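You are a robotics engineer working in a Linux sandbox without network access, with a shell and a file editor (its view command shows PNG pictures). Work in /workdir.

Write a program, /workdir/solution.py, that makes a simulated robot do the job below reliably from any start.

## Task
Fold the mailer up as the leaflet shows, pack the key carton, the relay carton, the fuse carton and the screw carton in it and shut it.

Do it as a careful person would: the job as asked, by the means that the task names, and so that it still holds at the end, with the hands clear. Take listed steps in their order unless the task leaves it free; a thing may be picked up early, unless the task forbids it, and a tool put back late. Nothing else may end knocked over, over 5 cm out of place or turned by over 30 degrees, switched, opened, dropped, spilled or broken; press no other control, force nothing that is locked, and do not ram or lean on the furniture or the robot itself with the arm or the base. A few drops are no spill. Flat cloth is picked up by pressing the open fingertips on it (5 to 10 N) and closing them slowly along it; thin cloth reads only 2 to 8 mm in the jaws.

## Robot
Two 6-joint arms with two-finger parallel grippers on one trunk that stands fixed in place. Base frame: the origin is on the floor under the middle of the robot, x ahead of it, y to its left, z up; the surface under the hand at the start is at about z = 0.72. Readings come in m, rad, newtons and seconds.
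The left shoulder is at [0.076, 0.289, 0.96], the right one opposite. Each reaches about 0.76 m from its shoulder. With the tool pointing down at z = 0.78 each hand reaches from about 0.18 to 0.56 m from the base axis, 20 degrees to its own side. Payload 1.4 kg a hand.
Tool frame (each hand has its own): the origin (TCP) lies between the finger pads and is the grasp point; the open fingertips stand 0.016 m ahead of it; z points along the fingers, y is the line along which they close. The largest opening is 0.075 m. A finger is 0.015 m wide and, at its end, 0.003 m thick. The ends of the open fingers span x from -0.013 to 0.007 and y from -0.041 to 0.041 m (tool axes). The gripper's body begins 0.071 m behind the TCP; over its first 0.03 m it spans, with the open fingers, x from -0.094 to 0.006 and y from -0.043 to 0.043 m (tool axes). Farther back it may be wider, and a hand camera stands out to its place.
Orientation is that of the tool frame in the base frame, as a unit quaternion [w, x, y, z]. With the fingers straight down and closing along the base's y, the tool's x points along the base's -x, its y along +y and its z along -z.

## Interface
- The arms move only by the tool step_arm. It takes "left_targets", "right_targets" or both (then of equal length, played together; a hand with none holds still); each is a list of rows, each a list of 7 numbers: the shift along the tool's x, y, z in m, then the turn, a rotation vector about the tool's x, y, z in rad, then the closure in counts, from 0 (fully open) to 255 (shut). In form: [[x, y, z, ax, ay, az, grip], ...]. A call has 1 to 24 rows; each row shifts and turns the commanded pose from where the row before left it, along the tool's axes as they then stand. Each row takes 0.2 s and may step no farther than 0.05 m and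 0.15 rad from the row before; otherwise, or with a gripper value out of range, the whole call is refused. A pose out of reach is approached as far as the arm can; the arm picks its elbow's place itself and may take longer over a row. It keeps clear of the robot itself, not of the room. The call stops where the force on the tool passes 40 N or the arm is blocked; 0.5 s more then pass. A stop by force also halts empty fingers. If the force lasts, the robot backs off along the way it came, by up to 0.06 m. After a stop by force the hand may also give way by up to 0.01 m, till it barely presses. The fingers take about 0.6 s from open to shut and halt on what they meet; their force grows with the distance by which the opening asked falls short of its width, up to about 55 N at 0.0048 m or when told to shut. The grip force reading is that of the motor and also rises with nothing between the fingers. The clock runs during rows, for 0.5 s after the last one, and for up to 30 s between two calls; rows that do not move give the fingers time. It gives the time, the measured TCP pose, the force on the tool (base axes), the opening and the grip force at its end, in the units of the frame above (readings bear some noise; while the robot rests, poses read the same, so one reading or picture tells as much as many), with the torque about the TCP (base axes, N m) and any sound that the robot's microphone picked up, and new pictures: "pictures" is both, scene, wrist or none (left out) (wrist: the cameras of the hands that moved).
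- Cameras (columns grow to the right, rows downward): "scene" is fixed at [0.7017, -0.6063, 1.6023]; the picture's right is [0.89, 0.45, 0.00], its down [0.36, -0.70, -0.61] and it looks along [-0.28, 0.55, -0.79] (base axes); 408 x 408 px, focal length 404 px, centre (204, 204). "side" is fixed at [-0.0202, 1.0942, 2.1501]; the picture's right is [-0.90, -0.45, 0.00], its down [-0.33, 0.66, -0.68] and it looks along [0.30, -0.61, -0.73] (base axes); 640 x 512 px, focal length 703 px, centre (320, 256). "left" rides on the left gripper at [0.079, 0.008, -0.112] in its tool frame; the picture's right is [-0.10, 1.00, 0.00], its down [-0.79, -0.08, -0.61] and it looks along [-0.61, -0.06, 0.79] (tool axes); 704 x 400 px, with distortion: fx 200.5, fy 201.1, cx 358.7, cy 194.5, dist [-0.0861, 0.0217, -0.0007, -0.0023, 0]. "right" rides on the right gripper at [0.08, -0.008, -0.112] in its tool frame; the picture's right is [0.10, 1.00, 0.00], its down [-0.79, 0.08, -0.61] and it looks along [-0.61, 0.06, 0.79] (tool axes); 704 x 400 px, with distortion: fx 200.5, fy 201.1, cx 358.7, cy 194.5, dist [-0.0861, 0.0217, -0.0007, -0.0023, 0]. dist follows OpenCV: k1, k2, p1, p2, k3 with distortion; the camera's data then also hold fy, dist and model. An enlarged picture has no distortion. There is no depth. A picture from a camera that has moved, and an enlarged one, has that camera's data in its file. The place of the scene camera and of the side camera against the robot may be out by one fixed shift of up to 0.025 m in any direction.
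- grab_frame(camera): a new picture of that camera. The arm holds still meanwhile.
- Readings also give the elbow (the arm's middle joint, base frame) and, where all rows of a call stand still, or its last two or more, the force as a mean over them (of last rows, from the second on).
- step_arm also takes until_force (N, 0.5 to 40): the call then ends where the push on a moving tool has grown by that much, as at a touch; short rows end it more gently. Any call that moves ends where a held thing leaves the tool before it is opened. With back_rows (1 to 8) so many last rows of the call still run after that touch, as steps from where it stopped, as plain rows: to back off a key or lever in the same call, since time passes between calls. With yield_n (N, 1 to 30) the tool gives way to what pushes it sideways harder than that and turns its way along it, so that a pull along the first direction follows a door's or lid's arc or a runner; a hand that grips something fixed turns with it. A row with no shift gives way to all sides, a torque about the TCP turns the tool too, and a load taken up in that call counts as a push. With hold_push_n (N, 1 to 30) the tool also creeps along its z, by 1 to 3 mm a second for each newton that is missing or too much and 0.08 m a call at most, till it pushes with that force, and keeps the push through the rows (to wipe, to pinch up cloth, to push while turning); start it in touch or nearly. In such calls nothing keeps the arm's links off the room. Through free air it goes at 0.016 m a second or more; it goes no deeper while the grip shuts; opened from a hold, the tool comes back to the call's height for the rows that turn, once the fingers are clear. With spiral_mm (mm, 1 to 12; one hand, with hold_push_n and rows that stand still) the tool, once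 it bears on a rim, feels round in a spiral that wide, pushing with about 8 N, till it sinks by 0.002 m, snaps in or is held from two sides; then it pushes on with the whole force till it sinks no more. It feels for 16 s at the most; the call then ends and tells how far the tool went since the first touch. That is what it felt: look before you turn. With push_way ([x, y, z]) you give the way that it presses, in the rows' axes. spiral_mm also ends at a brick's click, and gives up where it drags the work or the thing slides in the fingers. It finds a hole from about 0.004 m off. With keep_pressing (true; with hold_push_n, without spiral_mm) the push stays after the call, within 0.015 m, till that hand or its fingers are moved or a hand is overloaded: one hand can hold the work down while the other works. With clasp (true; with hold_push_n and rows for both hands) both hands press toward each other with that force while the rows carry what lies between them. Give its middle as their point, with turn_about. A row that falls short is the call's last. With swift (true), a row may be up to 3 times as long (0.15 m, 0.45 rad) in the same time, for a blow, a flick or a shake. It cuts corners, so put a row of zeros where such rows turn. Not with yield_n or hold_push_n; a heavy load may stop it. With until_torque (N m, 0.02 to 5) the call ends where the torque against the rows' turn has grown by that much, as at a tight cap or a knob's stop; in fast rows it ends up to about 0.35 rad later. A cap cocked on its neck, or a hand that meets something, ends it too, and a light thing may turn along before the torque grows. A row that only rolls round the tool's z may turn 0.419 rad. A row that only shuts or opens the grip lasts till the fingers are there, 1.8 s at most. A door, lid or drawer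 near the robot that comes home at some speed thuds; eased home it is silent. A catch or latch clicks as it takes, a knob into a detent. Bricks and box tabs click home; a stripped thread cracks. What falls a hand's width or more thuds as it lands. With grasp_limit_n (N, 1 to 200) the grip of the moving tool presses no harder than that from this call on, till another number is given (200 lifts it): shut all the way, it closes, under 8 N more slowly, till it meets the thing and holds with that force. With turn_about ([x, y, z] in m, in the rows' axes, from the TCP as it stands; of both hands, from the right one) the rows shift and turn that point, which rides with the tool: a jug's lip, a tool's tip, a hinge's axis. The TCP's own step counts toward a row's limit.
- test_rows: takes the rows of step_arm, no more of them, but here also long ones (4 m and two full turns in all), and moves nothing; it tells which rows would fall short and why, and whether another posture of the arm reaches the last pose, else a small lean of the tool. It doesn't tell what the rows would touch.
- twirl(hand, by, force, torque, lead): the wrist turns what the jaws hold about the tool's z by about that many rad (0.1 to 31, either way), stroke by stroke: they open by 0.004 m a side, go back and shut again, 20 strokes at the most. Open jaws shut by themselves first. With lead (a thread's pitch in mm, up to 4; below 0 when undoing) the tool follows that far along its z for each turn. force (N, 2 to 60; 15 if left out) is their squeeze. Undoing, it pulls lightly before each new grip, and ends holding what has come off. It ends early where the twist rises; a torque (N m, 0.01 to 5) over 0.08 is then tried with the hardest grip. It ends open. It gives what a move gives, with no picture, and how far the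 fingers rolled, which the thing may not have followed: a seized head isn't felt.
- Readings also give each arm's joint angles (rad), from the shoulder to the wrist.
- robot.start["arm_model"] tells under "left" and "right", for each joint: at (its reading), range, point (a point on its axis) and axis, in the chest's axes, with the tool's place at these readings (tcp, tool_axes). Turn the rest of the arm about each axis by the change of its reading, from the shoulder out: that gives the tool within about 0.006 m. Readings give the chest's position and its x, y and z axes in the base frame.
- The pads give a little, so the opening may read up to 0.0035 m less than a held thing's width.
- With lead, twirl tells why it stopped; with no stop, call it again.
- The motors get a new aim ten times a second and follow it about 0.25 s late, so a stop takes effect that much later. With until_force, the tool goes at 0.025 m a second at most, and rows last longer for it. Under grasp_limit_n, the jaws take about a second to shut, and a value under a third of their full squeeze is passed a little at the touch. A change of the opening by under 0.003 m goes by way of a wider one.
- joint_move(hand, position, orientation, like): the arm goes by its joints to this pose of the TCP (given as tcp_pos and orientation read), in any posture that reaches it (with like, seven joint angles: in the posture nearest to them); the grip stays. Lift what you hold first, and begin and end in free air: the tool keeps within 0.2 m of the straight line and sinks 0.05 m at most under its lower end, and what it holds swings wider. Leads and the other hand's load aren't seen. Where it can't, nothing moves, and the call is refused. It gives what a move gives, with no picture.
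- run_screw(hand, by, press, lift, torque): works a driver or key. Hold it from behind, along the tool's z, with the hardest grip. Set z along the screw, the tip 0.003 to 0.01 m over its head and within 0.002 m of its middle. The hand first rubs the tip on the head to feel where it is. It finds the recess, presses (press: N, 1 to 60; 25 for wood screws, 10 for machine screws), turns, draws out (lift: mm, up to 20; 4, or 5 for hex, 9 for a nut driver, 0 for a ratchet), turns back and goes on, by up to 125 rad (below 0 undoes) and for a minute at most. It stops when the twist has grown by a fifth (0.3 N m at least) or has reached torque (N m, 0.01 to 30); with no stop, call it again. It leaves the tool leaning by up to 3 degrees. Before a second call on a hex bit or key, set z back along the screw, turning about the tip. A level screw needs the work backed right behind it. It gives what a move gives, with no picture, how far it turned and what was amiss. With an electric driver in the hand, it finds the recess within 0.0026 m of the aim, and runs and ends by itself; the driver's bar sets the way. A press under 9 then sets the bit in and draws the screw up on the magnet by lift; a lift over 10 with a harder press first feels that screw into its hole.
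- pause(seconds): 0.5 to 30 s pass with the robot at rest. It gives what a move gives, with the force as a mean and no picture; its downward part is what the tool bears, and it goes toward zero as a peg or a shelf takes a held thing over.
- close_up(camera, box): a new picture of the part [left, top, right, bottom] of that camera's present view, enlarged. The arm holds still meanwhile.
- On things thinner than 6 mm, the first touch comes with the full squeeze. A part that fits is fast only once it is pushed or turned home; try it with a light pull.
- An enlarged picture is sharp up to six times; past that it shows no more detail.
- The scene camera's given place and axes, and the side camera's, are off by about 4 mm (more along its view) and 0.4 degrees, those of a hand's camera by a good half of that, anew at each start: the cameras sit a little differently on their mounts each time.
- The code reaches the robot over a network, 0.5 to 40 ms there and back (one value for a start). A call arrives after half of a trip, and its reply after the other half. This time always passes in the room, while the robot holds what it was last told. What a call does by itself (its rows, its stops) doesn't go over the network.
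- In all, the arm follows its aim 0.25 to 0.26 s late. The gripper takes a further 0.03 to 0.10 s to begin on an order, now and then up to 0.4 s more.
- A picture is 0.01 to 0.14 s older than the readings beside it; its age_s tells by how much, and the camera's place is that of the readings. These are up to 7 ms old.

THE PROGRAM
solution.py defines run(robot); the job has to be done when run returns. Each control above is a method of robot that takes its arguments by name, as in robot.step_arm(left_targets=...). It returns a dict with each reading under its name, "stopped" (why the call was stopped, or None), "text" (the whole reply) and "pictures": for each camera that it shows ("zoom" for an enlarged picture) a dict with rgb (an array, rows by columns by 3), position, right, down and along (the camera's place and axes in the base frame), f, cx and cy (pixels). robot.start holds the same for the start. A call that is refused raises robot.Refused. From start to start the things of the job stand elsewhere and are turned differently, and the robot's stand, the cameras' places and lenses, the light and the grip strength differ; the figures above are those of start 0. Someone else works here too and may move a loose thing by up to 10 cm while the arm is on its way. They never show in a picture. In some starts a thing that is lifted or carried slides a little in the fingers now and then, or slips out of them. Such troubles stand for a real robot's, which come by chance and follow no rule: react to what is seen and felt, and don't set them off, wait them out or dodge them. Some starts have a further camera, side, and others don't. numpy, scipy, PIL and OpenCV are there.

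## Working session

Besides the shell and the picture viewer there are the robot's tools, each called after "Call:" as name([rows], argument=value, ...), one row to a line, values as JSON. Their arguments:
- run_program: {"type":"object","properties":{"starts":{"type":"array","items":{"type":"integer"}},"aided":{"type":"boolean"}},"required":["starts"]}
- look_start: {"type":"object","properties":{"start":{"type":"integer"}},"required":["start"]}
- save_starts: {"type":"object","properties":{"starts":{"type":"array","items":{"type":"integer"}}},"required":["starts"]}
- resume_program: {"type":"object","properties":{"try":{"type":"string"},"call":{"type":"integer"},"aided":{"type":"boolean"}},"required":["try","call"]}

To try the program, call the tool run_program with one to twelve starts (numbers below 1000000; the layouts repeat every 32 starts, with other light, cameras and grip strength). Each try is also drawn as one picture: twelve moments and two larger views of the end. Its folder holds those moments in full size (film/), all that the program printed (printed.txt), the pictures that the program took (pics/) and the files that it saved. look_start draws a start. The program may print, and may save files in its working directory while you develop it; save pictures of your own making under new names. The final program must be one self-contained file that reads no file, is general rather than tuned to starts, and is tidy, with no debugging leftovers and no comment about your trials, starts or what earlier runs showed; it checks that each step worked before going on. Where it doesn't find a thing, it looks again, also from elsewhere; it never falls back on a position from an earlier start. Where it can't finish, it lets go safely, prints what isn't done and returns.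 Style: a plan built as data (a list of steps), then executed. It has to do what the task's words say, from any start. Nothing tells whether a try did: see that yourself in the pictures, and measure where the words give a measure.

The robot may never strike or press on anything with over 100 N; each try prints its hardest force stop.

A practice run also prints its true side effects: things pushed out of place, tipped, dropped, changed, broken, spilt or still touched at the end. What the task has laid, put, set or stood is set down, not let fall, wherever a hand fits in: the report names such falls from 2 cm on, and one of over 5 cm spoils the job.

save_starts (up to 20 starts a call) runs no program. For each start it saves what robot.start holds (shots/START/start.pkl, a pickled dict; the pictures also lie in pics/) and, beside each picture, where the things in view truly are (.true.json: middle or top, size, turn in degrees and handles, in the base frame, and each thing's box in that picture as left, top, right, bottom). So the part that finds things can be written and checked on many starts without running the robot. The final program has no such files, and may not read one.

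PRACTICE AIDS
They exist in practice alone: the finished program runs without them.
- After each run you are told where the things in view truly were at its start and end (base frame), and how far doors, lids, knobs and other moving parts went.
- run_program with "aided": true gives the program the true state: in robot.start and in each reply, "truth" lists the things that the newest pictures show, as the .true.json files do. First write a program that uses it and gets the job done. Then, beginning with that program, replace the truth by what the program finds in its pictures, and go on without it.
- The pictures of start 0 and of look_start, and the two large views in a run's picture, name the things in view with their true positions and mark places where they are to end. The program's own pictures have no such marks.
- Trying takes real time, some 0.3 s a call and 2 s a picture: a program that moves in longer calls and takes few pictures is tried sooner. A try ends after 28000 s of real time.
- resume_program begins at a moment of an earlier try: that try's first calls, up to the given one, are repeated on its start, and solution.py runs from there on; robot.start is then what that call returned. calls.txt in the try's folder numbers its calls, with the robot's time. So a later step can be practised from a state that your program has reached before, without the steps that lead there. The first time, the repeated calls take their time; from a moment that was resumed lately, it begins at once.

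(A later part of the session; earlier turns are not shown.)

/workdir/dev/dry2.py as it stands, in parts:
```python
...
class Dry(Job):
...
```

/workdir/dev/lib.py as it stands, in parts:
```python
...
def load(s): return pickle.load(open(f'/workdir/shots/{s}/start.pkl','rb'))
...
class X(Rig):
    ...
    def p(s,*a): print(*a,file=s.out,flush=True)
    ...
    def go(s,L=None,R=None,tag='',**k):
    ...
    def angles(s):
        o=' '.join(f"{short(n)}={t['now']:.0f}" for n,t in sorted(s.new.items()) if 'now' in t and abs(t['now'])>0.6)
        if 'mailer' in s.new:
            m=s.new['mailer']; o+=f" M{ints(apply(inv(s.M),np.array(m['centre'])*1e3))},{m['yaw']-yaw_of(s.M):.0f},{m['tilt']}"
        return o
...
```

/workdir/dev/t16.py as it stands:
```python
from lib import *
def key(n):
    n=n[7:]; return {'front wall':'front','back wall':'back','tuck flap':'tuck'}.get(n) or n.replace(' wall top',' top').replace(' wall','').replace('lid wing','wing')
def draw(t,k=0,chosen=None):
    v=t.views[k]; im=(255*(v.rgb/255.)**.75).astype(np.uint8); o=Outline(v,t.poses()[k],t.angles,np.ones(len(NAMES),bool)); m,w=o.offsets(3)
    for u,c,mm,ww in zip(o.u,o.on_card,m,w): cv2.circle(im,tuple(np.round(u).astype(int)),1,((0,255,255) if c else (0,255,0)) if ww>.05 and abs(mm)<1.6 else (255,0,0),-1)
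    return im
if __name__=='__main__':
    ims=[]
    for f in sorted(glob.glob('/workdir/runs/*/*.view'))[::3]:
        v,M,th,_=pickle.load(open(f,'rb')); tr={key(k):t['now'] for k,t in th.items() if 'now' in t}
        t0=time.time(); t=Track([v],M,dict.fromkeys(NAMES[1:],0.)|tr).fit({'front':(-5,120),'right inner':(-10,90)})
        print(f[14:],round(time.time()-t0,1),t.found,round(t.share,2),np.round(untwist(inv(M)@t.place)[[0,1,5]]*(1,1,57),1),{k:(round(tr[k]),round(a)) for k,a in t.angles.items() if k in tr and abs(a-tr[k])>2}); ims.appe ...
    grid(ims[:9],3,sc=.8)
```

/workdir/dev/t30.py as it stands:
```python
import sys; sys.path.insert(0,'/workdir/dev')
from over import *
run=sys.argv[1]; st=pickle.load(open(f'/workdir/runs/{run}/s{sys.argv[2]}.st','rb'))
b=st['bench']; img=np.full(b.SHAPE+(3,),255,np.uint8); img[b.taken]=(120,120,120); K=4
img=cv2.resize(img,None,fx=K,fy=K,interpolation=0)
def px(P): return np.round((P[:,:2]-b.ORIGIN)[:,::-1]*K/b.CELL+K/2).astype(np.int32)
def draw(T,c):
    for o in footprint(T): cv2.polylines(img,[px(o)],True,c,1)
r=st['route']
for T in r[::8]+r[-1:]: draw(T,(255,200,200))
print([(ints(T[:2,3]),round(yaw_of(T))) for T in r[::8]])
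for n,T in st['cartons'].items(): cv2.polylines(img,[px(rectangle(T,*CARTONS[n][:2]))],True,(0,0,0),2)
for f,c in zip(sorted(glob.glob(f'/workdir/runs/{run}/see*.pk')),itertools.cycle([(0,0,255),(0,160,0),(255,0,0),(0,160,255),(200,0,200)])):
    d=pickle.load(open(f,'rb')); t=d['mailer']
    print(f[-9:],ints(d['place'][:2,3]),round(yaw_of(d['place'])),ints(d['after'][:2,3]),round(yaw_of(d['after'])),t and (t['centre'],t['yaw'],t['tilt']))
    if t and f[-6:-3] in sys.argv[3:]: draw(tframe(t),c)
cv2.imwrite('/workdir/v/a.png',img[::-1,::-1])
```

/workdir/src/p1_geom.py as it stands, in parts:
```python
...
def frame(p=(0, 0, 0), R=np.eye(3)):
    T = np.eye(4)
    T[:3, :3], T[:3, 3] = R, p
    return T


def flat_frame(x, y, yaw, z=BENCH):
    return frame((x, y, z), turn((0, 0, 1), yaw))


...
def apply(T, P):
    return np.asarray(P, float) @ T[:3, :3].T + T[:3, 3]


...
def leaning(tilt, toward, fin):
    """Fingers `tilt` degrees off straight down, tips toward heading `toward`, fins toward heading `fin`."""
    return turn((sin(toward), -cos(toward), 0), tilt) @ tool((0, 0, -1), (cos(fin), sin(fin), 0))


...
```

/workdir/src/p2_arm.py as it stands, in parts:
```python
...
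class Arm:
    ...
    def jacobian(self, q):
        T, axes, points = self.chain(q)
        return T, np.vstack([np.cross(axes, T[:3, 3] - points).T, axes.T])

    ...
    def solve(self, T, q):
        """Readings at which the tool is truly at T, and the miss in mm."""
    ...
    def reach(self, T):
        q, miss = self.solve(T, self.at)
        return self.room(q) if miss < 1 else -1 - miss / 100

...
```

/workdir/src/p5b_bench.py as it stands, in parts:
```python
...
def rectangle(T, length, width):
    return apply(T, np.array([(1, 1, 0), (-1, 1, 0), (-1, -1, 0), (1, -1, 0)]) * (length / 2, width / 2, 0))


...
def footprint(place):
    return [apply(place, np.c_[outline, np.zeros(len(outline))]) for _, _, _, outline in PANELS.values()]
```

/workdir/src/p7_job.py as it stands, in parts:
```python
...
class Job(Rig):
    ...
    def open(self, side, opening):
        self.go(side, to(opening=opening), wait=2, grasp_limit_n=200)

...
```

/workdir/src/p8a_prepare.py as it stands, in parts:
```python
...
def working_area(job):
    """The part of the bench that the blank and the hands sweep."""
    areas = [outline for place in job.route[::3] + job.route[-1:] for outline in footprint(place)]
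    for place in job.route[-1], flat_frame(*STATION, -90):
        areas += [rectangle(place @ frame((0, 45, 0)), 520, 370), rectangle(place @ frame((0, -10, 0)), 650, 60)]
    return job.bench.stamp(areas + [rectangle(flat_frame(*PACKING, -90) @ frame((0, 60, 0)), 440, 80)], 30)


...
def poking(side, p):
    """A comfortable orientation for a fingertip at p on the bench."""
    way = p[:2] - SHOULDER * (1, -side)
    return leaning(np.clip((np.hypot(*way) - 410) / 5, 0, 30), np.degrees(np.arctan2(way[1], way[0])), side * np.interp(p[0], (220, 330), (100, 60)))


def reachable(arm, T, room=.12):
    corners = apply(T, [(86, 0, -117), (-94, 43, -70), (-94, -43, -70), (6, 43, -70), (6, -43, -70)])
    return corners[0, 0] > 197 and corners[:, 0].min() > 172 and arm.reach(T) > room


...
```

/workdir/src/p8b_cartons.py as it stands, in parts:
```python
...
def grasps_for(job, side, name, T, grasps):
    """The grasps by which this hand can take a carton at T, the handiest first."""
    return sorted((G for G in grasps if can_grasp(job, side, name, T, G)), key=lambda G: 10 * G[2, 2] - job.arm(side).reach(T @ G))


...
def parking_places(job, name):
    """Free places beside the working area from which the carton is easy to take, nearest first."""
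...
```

View /workdir/runs/091_start67/film.png

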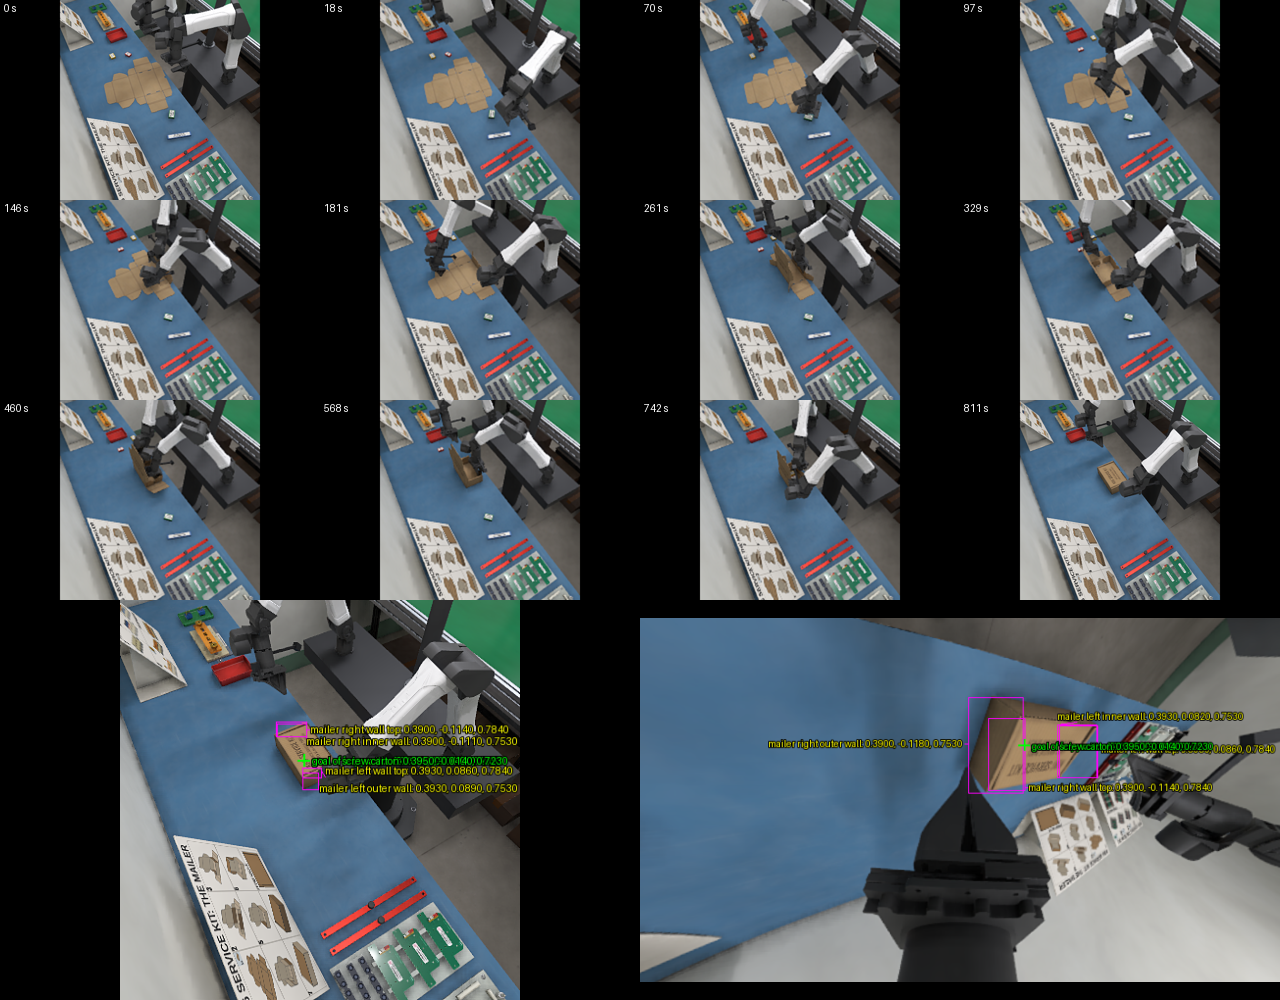

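```bash
cd /workdir/dev; grep -n 'slide_along' ../runs/091_start65/trace.txt | cut -c1-200; python3 t30.py 091_start65 51 054 060 069; cat dry2.py
```

```text
53:#52 93s slide_along:147 R[-171,-79,99] e[2,0,-1] F[0,1,-1] L[108,249,100] e[-1,0,0] F[-1,1,0] 
55:#55 97s slide_along:152 R[-175,-78,1] e[-11,-8,1] F[-2,-2,3] L[101,245,0] e[2,2,0] F[2,-1,2] 
56:#56 100s slide_along:156 R[-174,-71,2] e[-1,-6,2] F[0,-2,2] L[131,200,1] e[-19,23,1] F[-1,4,5] 
57:#57 102s slide_along:160 R[-167,-76,113] e[1,-3,3] F[0,1,-1] L[106,250,108] e[2,5,-2] F[-1,1,-2] 
58:#58 106s slide_along:162 R[-69,-190,118] e[0,0,-2] F[-1,2,1] L[11,203,119] e[0,1,-1] F[2,-1,0] 
60:#61 110s slide_along:147 R[-174,-79,101] e[-1,0,1] F[0,-2,0] L[110,250,98] e[0,1,-2] F[-1,1,0] 
62:#64 113s slide_along:152 R[-176,-79,1] e[-12,-9,1] F[-2,-2,7] L[103,246,0] e[4,3,0] F[2,0,1] 
63:#65 116s slide_along:156 R[-169,-63,2] e[-5,-9,2] F[0,-3,1] L[132,211,0] e[-32,32,0] F[-3,6,7] 
64:#66 118s slide_along:160 R[-163,-75,111] e[4,-1,1] F[0,1,-1] L[88,255,107] e[0,2,-1] F[-1,0,-1] 
65:#67 122s slide_along:162 R[-39,-199,117] e[-1,0,-3] F[-1,1,0] L[-22,203,119] e[-1,1,-1] F[1,0,1] 
[('[367,-65]', 25), ('[380,-95]', 13), ('[391,-122]', 1), ('[401,-142]', -11), ('[408,-155]', -23), ('[412,-158]', -35), ('[412,-151]', -48), ('[410,-135]', -60), ('[405,-112]', -72), ('[398,-85]', -84)]
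see054.pk [367,-65] 25 [366,-66] 25 ([0.371, -0.068, 0.721], 26.0, 0)
see060.pk [381,-99] 12 [372,-92] 17 ([0.378, -0.095, 0.722], 18.0, 0)
see063.pk [372,-92] 17 [372,-93] 17 ([0.378, -0.095, 0.722], 18.0, 0)
see069.pk [390,-119] 2 [375,-110] 12 ([0.381, -0.113, 0.722], 12.0, 0)
see078.pk [375,-110] 12 [375,-110] 12 ([0.381, -0.113, 0.722], 12.0, 0)
see087.pk [375,-110] 12 [375,-110] 12 ([0.381, -0.113, 0.722], 12.0, 0)
see096.pk [375,-110] 12 [374,-110] 12 ([0.381, -0.113, 0.722], 12.0, 0)
"""Plays the plan with ideal arms; reports reach per step."""
import sys; sys.path.insert(0,'/workdir/dev')
import lib
from lib import *
import multiprocessing as mp
cv2.setNumThreads(1)
def callers():
    f=sys._getframe(); o={}
    while f: o.setdefault(f.f_code.co_name,f); f=f.f_back
    return o
class R_:
    class Refused(Exception): pass
class Dry(Job):
    def __init__(s,n):
        r=R_(); r.start=load(n); Job.__init__(s,r); th=truth(n); m=th['mailer']; s.place=flat_frame(*np.array(m['centre'][:2])*1e3,m['yaw']); s.worst=[]; s.t=0; s.log=[]; s.trace=[]
        s.cartons={k:flat_frame(*np.array(th[k+' carton']['centre'][:2])*1e3,th[k+' carton']['yaw']+90*(k in('fuse','screw'))) for k in CARTONS}
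        s.bench=Bench([View(p) for p in r.start['pictures'].values()],footprint(s.place)+[rectangle(T,CARTONS[k][0]+30,CARTONS[k][1]+30) for k,T in s.cartons.items()])
        for a in s.arms.values():
            a.command=(lambda T,push,a=a,f=a.command: s.cmd(a,f,T,push))
    def cmd(s,a,f,T,push):
        c=f(T,push); cam=apply(c,(86,0,-117)); plat=(cam[0]-190)/200 if 735<cam[2]<880 else 1; q,miss=a.solve(T,a.goal)
        room=a.room(q) if miss<1 else -1
        if room<.05:
            A=inv(T)@a.chain(a.goal+a.error(a.goal))[0]; room=-round(np.degrees(np.linalg.norm(untwist(A)[3:]))+100*int(np.linalg.norm(apply(A,a.tip)-a.tip)),1)
        s.trace.append((a.hand,T,a.opening,s.place,dict(s.angles)))
        if min(room,plat)<.1:
            fs=[v for k,v in callers().items() if 'p8' in v.f_code.co_filename or k=='one']; s.worst.append((round(min(room,plat),2),a.hand[0]+'P'*int(plat<room),f'{fs[0].f_code.co_name}:{fs[0].f_lineno}'))
        return c
    def call(s,c,**k):
        s.t+=.6+.2*len(k.get('left_targets',k.get('right_targets',[]))); C=callers(); s.clicks+=1
        for h,a in s.arms.items():
            a.q=a.goal.copy(); a.force=np.zeros(3)
            if h+'_targets' in k:
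                a.gap=a.opening
                if a.opening==0:
                    for n,g in(('take_front',2),('pinch_up',60),('lock_side',9),('pinch_wing',7),('pick',0),('transfer',0)):
                        if n in C: a.gap=g or C[n].f_locals['width']-1.5; break
        return dict(stopped=None,text='')
    def see(s,loose=(),side=None): s.t+=2
    def see_closely(s,side): return s.place
    def expect(s,n,lo,hi): s.angles[n]=30 if lo in(20,18) else 5 if hi==30 else 90
lib.see_carton=lambda job,side,name,T,span=0:T
def one(n):
    j=Dry(n); o=f'{n} edge{j.bench.edge:.0f}'; t0=time.time()
    for a,side in((j.arms['left'],-1),(j.arms['right'],1)): j.go(side,to(LOOKOUTS[1][0],leaning(*LOOKOUTS[1][1]),tip=TIP),place=ROOM)
    for k,st in enumerate(PLAN[1:last],1):
        j.worst=[]; was={k:v for k,v in j.cartons.items()}
        if st.action is square_back: j.angles['back']=70
        try: st.action(j,*st.arguments)
        except Trouble as e: o+=f' [{st.title}: {e}]'; break
        if st.action is plan_route: o+=f' st{ints(j.route[-1][:2,3])}'
        if st.action is clear and was[st.arguments[0]] is not j.cartons[st.arguments[0]]: o+=f' {st.arguments[0][0]}{ints(j.cartons[st.arguments[0]][:2,3])}'
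        if j.worst: o+=f' {k}:'+','.join(map(str,min(j.worst)))
    return o+f' t={j.t:.0f} cpu{time.time()-t0:.0f}'
if __name__=='__main__':
    last=int(sys.argv[1]); print('\n'.join(mp.Pool(2).map(one,eval(sys.argv[2]))))
```

View /workdir/v/a.png

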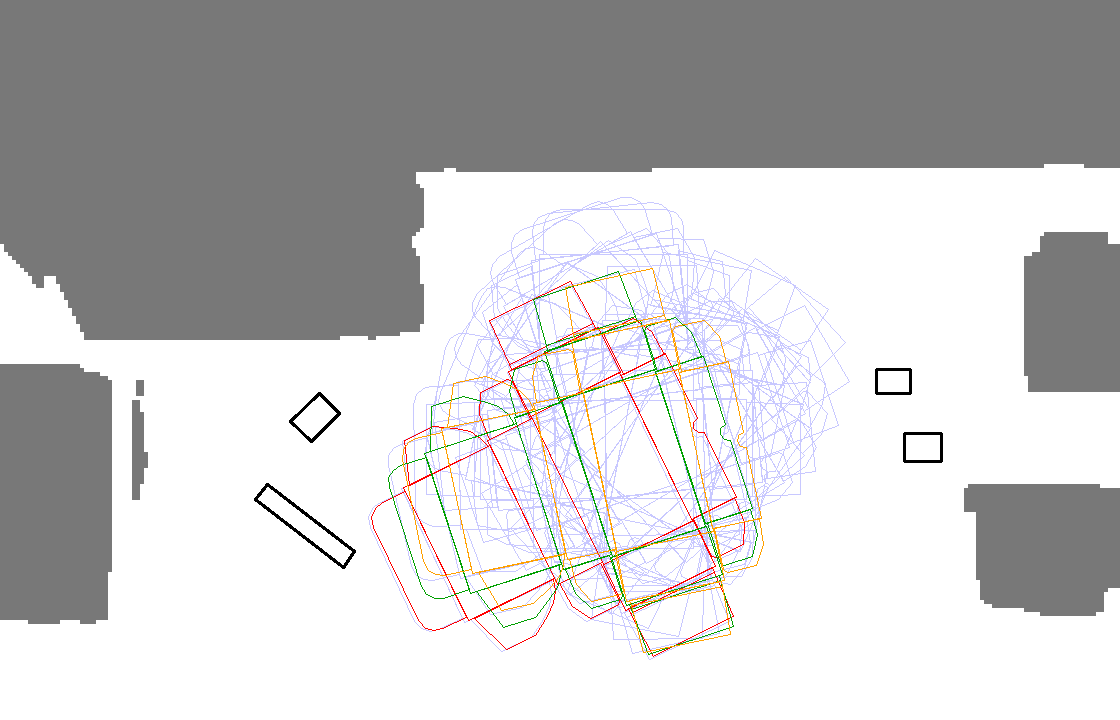

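View /workdir/runs/091_start65/film.png

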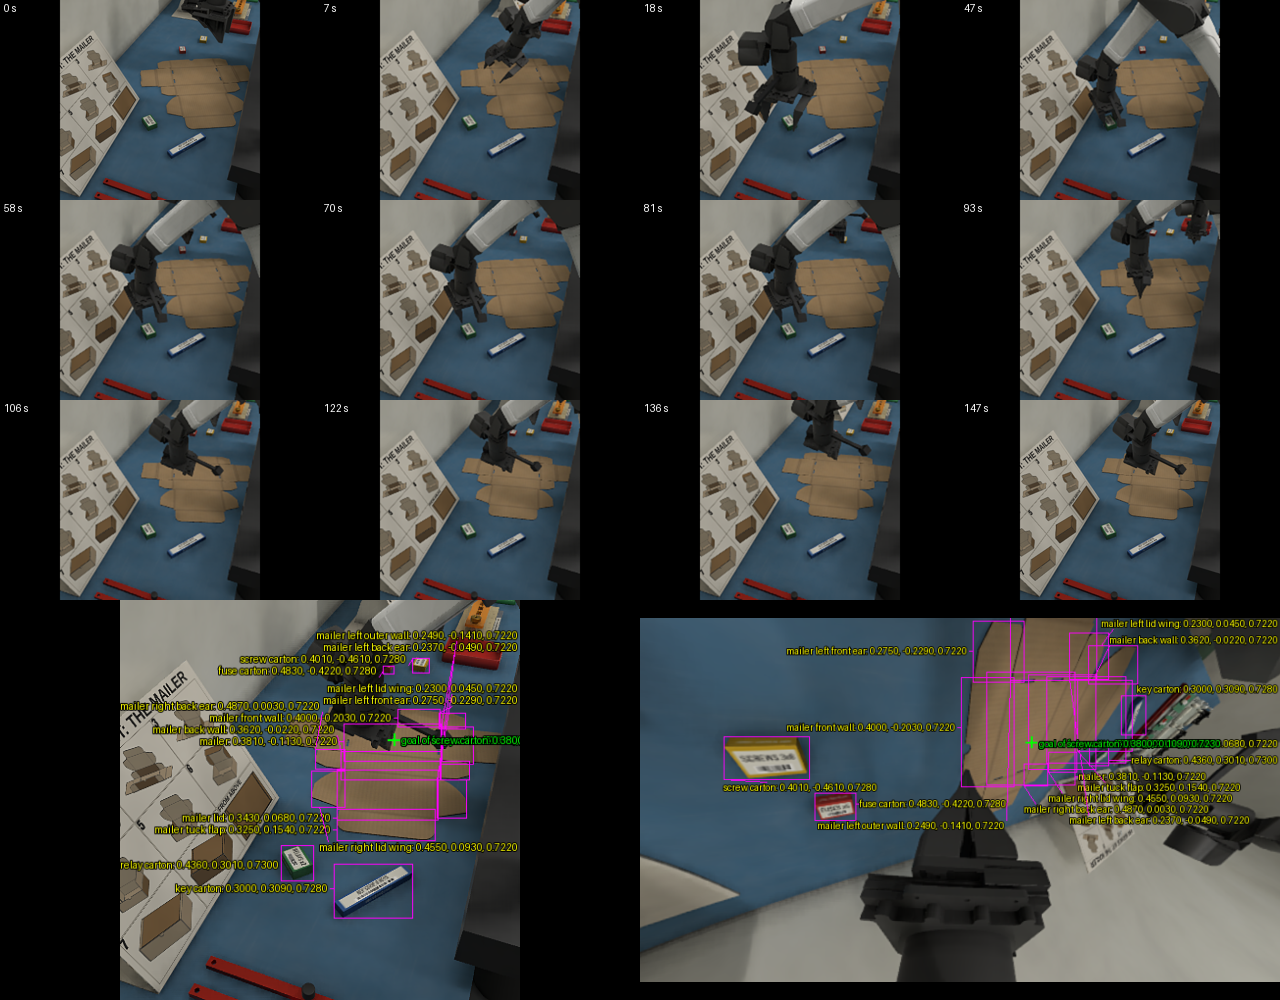

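```bash
cd /workdir; for r in runs/08[0-5]* runs/091_start{67,72}; do [ -f $r/trace.txt ] && grep -q 'slide_along' $r/trace.txt && { echo $r; grep -A3 'slide_along:15[0-9]' $r/trace.txt | grep -v 'slide_along:16\|^--' | cut -c1-130|head -8; }; done 2>/dev/null | head -70
```

```text
runs/085_start65
#55 96s slide_along:152 R[-175,-79,2] e[-10,-8,2] F[-3,-3,4] L[100,244,0] e[1,2,0] F[1,0,1] 
#57 104s slide_along:155 R[-145,2,3] e[-12,-18,3] F[-4,-2,4] L[250,19,-5] e[-18,37,-5] F[-5,8,7] 
#58 107s slide_along:156 R[-141,20,112] e[0,-2,2] F[-1,-1,-1] L[242,24,93] e[1,2,-2] F[2,-2,-1] 
>>   see#60 0.94/461 mv[-30,35],22.4 d[-10,1],-0.2 
#61 110s slide_along:147 R[2,-74,101] e[-137,17,8] F[-2,-1,0] L[-4,123,96] e[168,44,-4] F[1,-1,0]  | left hand out of reach, appro
>>   #61 110s slide_along:147 R[2,-74,101] e[-137,17,8] F[-2,-1,0] L[-4,123,96] e[168,44,-4] F[1,-1,0]  | left hand out of reach, 
#76 129s slide_along:152 R[161,-70,3] e[-3,0,3] F[-1,0,1] L[-173,80,3] e[-9,10,3] F[-4,2,3] 
#79 142s slide_along:155 R[-42,-148,1] e[16,12,1] F[1,0,1] L[-47,141,2] e[-80,-39,2] F[-7,-4,13] 
runs/085_start67
#57 106s slide_along:152 R[173,-81,1] e[9,-11,1] F[1,-2,2] L[-166,70,1] e[-2,0,1] F[-1,0,1] 
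#58 111s slide_along:155 R[241,-80,0] e[-5,4,0] F[0,1,-1] L[-100,-4,1] e[-4,-1,1] F[-1,2,1] 
#59 113s slide_along:156 R[253,-89,111] e[1,0,1] F[-1,0,-1] L[-105,-3,109] e[0,3,-1] F[0,1,0] 
>>   see#61 0.72/441 mv[-6,6],0.5 d[-9,3],1.5 
#62 116s slide:166 R[199,-35,117] e[0,-4,-3] F[0,0,1] L[-200,-26,119] e[1,2,-1] F[2,1,0] 
>> 6 slide #53 116s
runs/091_start67
#55 101s slide_along:152 R[172,-81,1] e[8,-11,1] F[2,-2,4] L[-165,70,1] e[-1,0,1] F[-2,1,1] 
#56 104s slide_along:156 R[209,-75,0] e[-4,3,0] F[-2,1,1] L[-124,24,0] e[-2,-1,0] F[-3,2,2] 
#57 106s slide_along:156 R[189,-74,0] e[-4,4,0] F[-1,0,1] L[-140,34,0] e[-2,-4,0] F[-1,0,0] 
>>   see#61 0.71/477 mv[-4,3],-0.2 d[-10,3],1.8 
runs/091_start72
#65 124s slide_along:152 R[176,-79,1] e[12,-9,1] F[1,-4,5] L[-168,70,1] e[-4,0,1] F[-1,1,2] 
#66 128s slide_along:156 R[210,-13,1] e[-10,7,1] F[-1,0,1] L[-114,64,3] e[8,0,3] F[-1,1,3] 
#67 131s slide_along:156 R[188,-31,0] e[-9,5,0] F[0,-2,1] L[-137,50,2] e[9,7,2] F[-1,2,2] 
#68 134s slide_along:156 R[158,-57,0] e[-10,-7,0] F[-2,-3,5] L[-157,54,3] e[13,10,3] F[0,2,1] 
>>   see#72 0.95/664 mv[-33,1],-4.4 d[-1,1],-0.4 
#76 146s slide_along:152 R[171,-81,0] e[7,-11,0] F[2,-2,3] L[-169,70,0] e[-5,-1,0] F[-2,-1,2] 
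#77 149s slide_along:156 R[180,-73,0] e[-19,-21,0] F[-4,-3,7] L[-128,61,4] e[6,2,4] F[-1,2,2] 
>>   see#81 0.96/666 mv[-25,-1],-4.0 d[-1,1],0.0 
```

```bash
cd /workdir/dev; cat > t32.py <<'E'
from dry2 import *
j=Dry(1)
for side in (1,):
  a=j.arm(side)
  for y in (-60,-140,-220,-300,-380):
    o=f'y{y}: '
    for x in (170,185,200,215,230):
        best=[]
        for tilt in (0,10,20,30):
            for fin in (60,75,85,100):
                T=frame((x,y,720),leaning(tilt,180,fin))@frame(-TIP)
                if reachable(a,T): best.append((round(a.reach(T),2),tilt,fin))
        o+=f' x{x}:{max(best) if best else None}'
    print(o)
# stiffness
for p in((231,-210),(420,140),(350,150),(480,100)):
    side=1 if p[1]<0 else -1; a=j.arm(side); P=np.array([*p,720.]); T=frame(P,poking(side,P))@frame(-TIP); q=a.solve(T,a.at)[0]; A,J=a.jacobian(q)
    Jt=J[:3]+np.cross(J[3:].T,A[:3,:3]@TIP).T; C=Jt@np.diag(1/STIFFNESS+FLEX/2)@Jt.T; print(p,'mm/N',C.round(1).tolist())
E
python3 t32.py
```

```text
y-60:  x170:(np.float64(0.76), 30, 85) x185:(np.float64(0.88), 20, 85) x200:(np.float64(1.0), 10, 85) x215:(np.float64(0.97), 10, 85) x230:(np.float64(1.01), 0, 75)
y-140:  x170:(np.float64(0.86), 30, 85) x185:(np.float64(0.84), 20, 75) x200:(np.float64(0.92), 20, 60) x215:(np.float64(0.92), 20, 85) x230:(np.float64(0.9), 20, 100)
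y-220:  x170:(np.float64(0.76), 30, 60) x185:(np.float64(0.82), 30, 60) x200:(np.float64(0.83), 30, 85) x215:(np.float64(0.79), 30, 85) x230:(np.float64(0.84), 20, 60)
y-300:  x170:(np.float64(0.65), 30, 60) x185:(np.float64(0.72), 30, 60) x200:(np.float64(0.79), 30, 60) x215:(np.float64(0.81), 30, 75) x230:(np.float64(0.77), 30, 75)
y-380:  x170:(np.float64(0.65), 30, 60) x185:(np.float64(0.72), 30, 60) x200:(np.float64(0.79), 30, 60) x215:(np.float64(0.8), 30, 60) x230:(np.float64(0.76), 30, 60)
(231, -210) mm/N [[8.2, 3.5, 0.9], [3.5, 6.8, -0.2], [0.9, -0.2, 0.7]]
(420, 140) mm/N [[8.9, -1.8, 1.4], [-1.8, 6.5, -0.2], [1.4, -0.2, 2.5]]
(350, 150) mm/N [[8.8, -2.4, 1.0], [-2.4, 6.4, -0.1], [1.0, -0.1, 1.7]]
(480, 100) mm/N [[8.8, -1.5, 3.0], [-1.5, 7.3, -1.1], [3.0, -1.1, 3.5]]
```

```bash
cd /workdir/dev; cat > t33.py <<'E'
import sys; sys.path.insert(0,'/workdir/dev')
from over import *
run=sys.argv[1]; st=pickle.load(open(f'/workdir/runs/{run}/s{sys.argv[2]}.st','rb')); name=sys.argv[3]
j=object.__new__(Job); j.__dict__.update(st)
b=j.bench; img=np.full(b.SHAPE+(3,),255,np.uint8); img[working_area(j)]=(200,255,200); img[b.taken]=(120,120,120); img[b.points[...,0]<b.edge]=(60,60,60); K=4
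img=cv2.resize(img,None,fx=K,fy=K,interpolation=0)
def px(P): return np.round((P[:,:2]-b.ORIGIN)[:,::-1]*K/b.CELL+K/2).astype(np.int32)
for o in footprint(j.place): cv2.polylines(img,[px(o)],True,(255,0,0),1)
for n,T in j.cartons.items(): cv2.polylines(img,[px(rectangle(T,*CARTONS[n][:2]))],True,(0,0,0),2)
T=j.cartons[name]
gs=[(side,G) for side in (1,-1) for G in grasps_for(j,side,name,T,UPRIGHT+LEANING)]
print([(s,round(np.degrees(np.arccos(-G[2,2]))),round(j.arm(s).reach(T@G),2)) for s,G in gs])
P=list(parking_places(j,name)); print(len(P))
for p in P[::2]: cv2.circle(img,tuple(map(int,px(p[None,:2,3])[0])),3,(0,0,255),-1)
cv2.imwrite('/workdir/v/a.png',img[::-1,::-1])
E
python3 t33.py 091_start76 31 relay
```

```text
[(-1, 24, np.float64(0.64)), (-1, 34, np.float64(1.0))]
226
```

View /workdir/v/a.png

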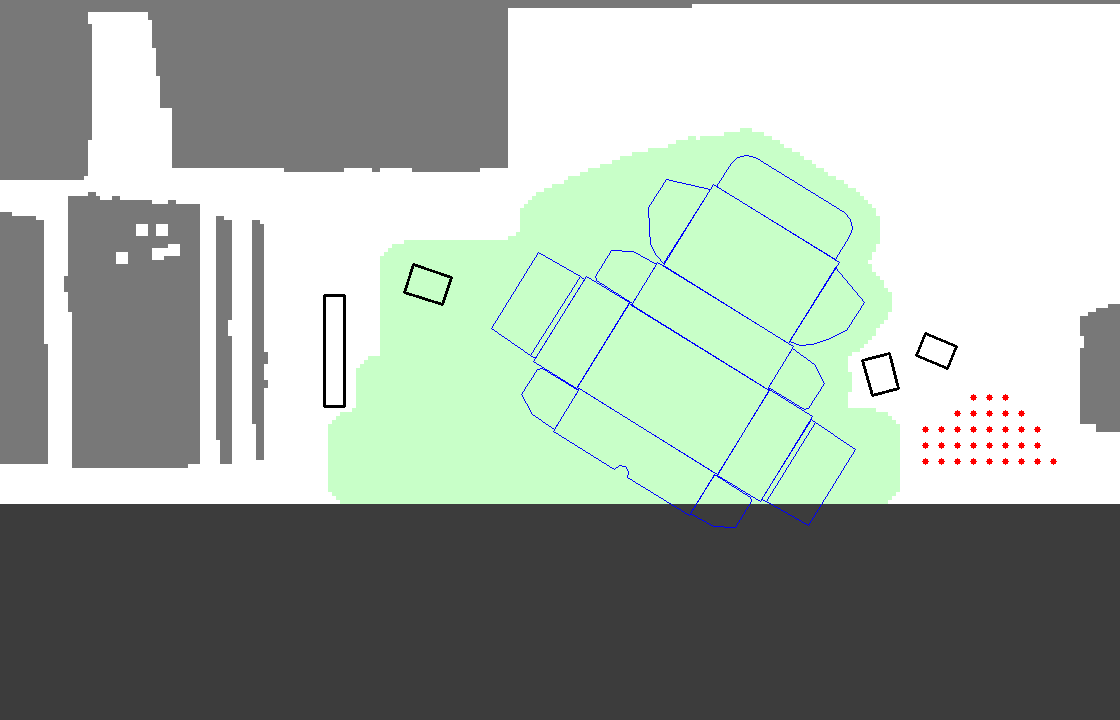

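```bash
cd /workdir/dev; cat > t34.py <<'E'
from dry2 import *
j=Dry(4); j.place=flat_frame(*STATION,-90); j.route=[j.place]
for a,side in((j.arms['left'],-1),(j.arms['right'],1)): j.go(side,REST)
img=np.full((700,900,3),255,np.uint8)
def px(P): return np.round(np.c_[P[:,0]+450,400-P[:,1]]).astype(np.int32)
for o in footprint(np.eye(4)): cv2.polylines(img,[px(o)],True,(255,0,0),1)
for x in range(-400,401,50): cv2.line(img,(x+450,0),(x+450,700),(220,220,220) if x%100 else (170,170,170))
for y in range(-250,400,50): cv2.line(img,(0,400-y),(900,400-y),(220,220,220) if y%100 else (170,170,170))
for k,st in list(enumerate(PLAN))[7:]:
    if st.action in(pack,carry): continue
    j.trace=[]
    if st.action is square_back: j.angles['back']=70
    st.action(j,*st.arguments)
    for h,T,op,place,_ in j.trace:
        pts=[(x,s*(op/2+w),z) for s in(1,-1) for x,w,z in((3,3,16),(-5,3,16),(-23,6,-6),(3,9,-8),(-60,8,-40),(5,12,-40))]+[(x,y,z) for x in(-94,6) for y in(-43,43) for z in(-60,-83)]+[(x,y,z) for x in(-40,40) for y in(-40,40) for z in(-110,-160)]+[(100,y,-117) for y in (-20,20)]
        P=apply(inv(place)@T,np.array(pts,float))
        for p in P[P[:,2]<40]: cv2.circle(img,tuple(map(int,px(p[None])[0])),2,(0,0,255) if p[2]<27 else (0,200,200),-1)
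cv2.imwrite('/workdir/v/a.png',img)
E
python3 t34.py
```

```text
(no output)
```

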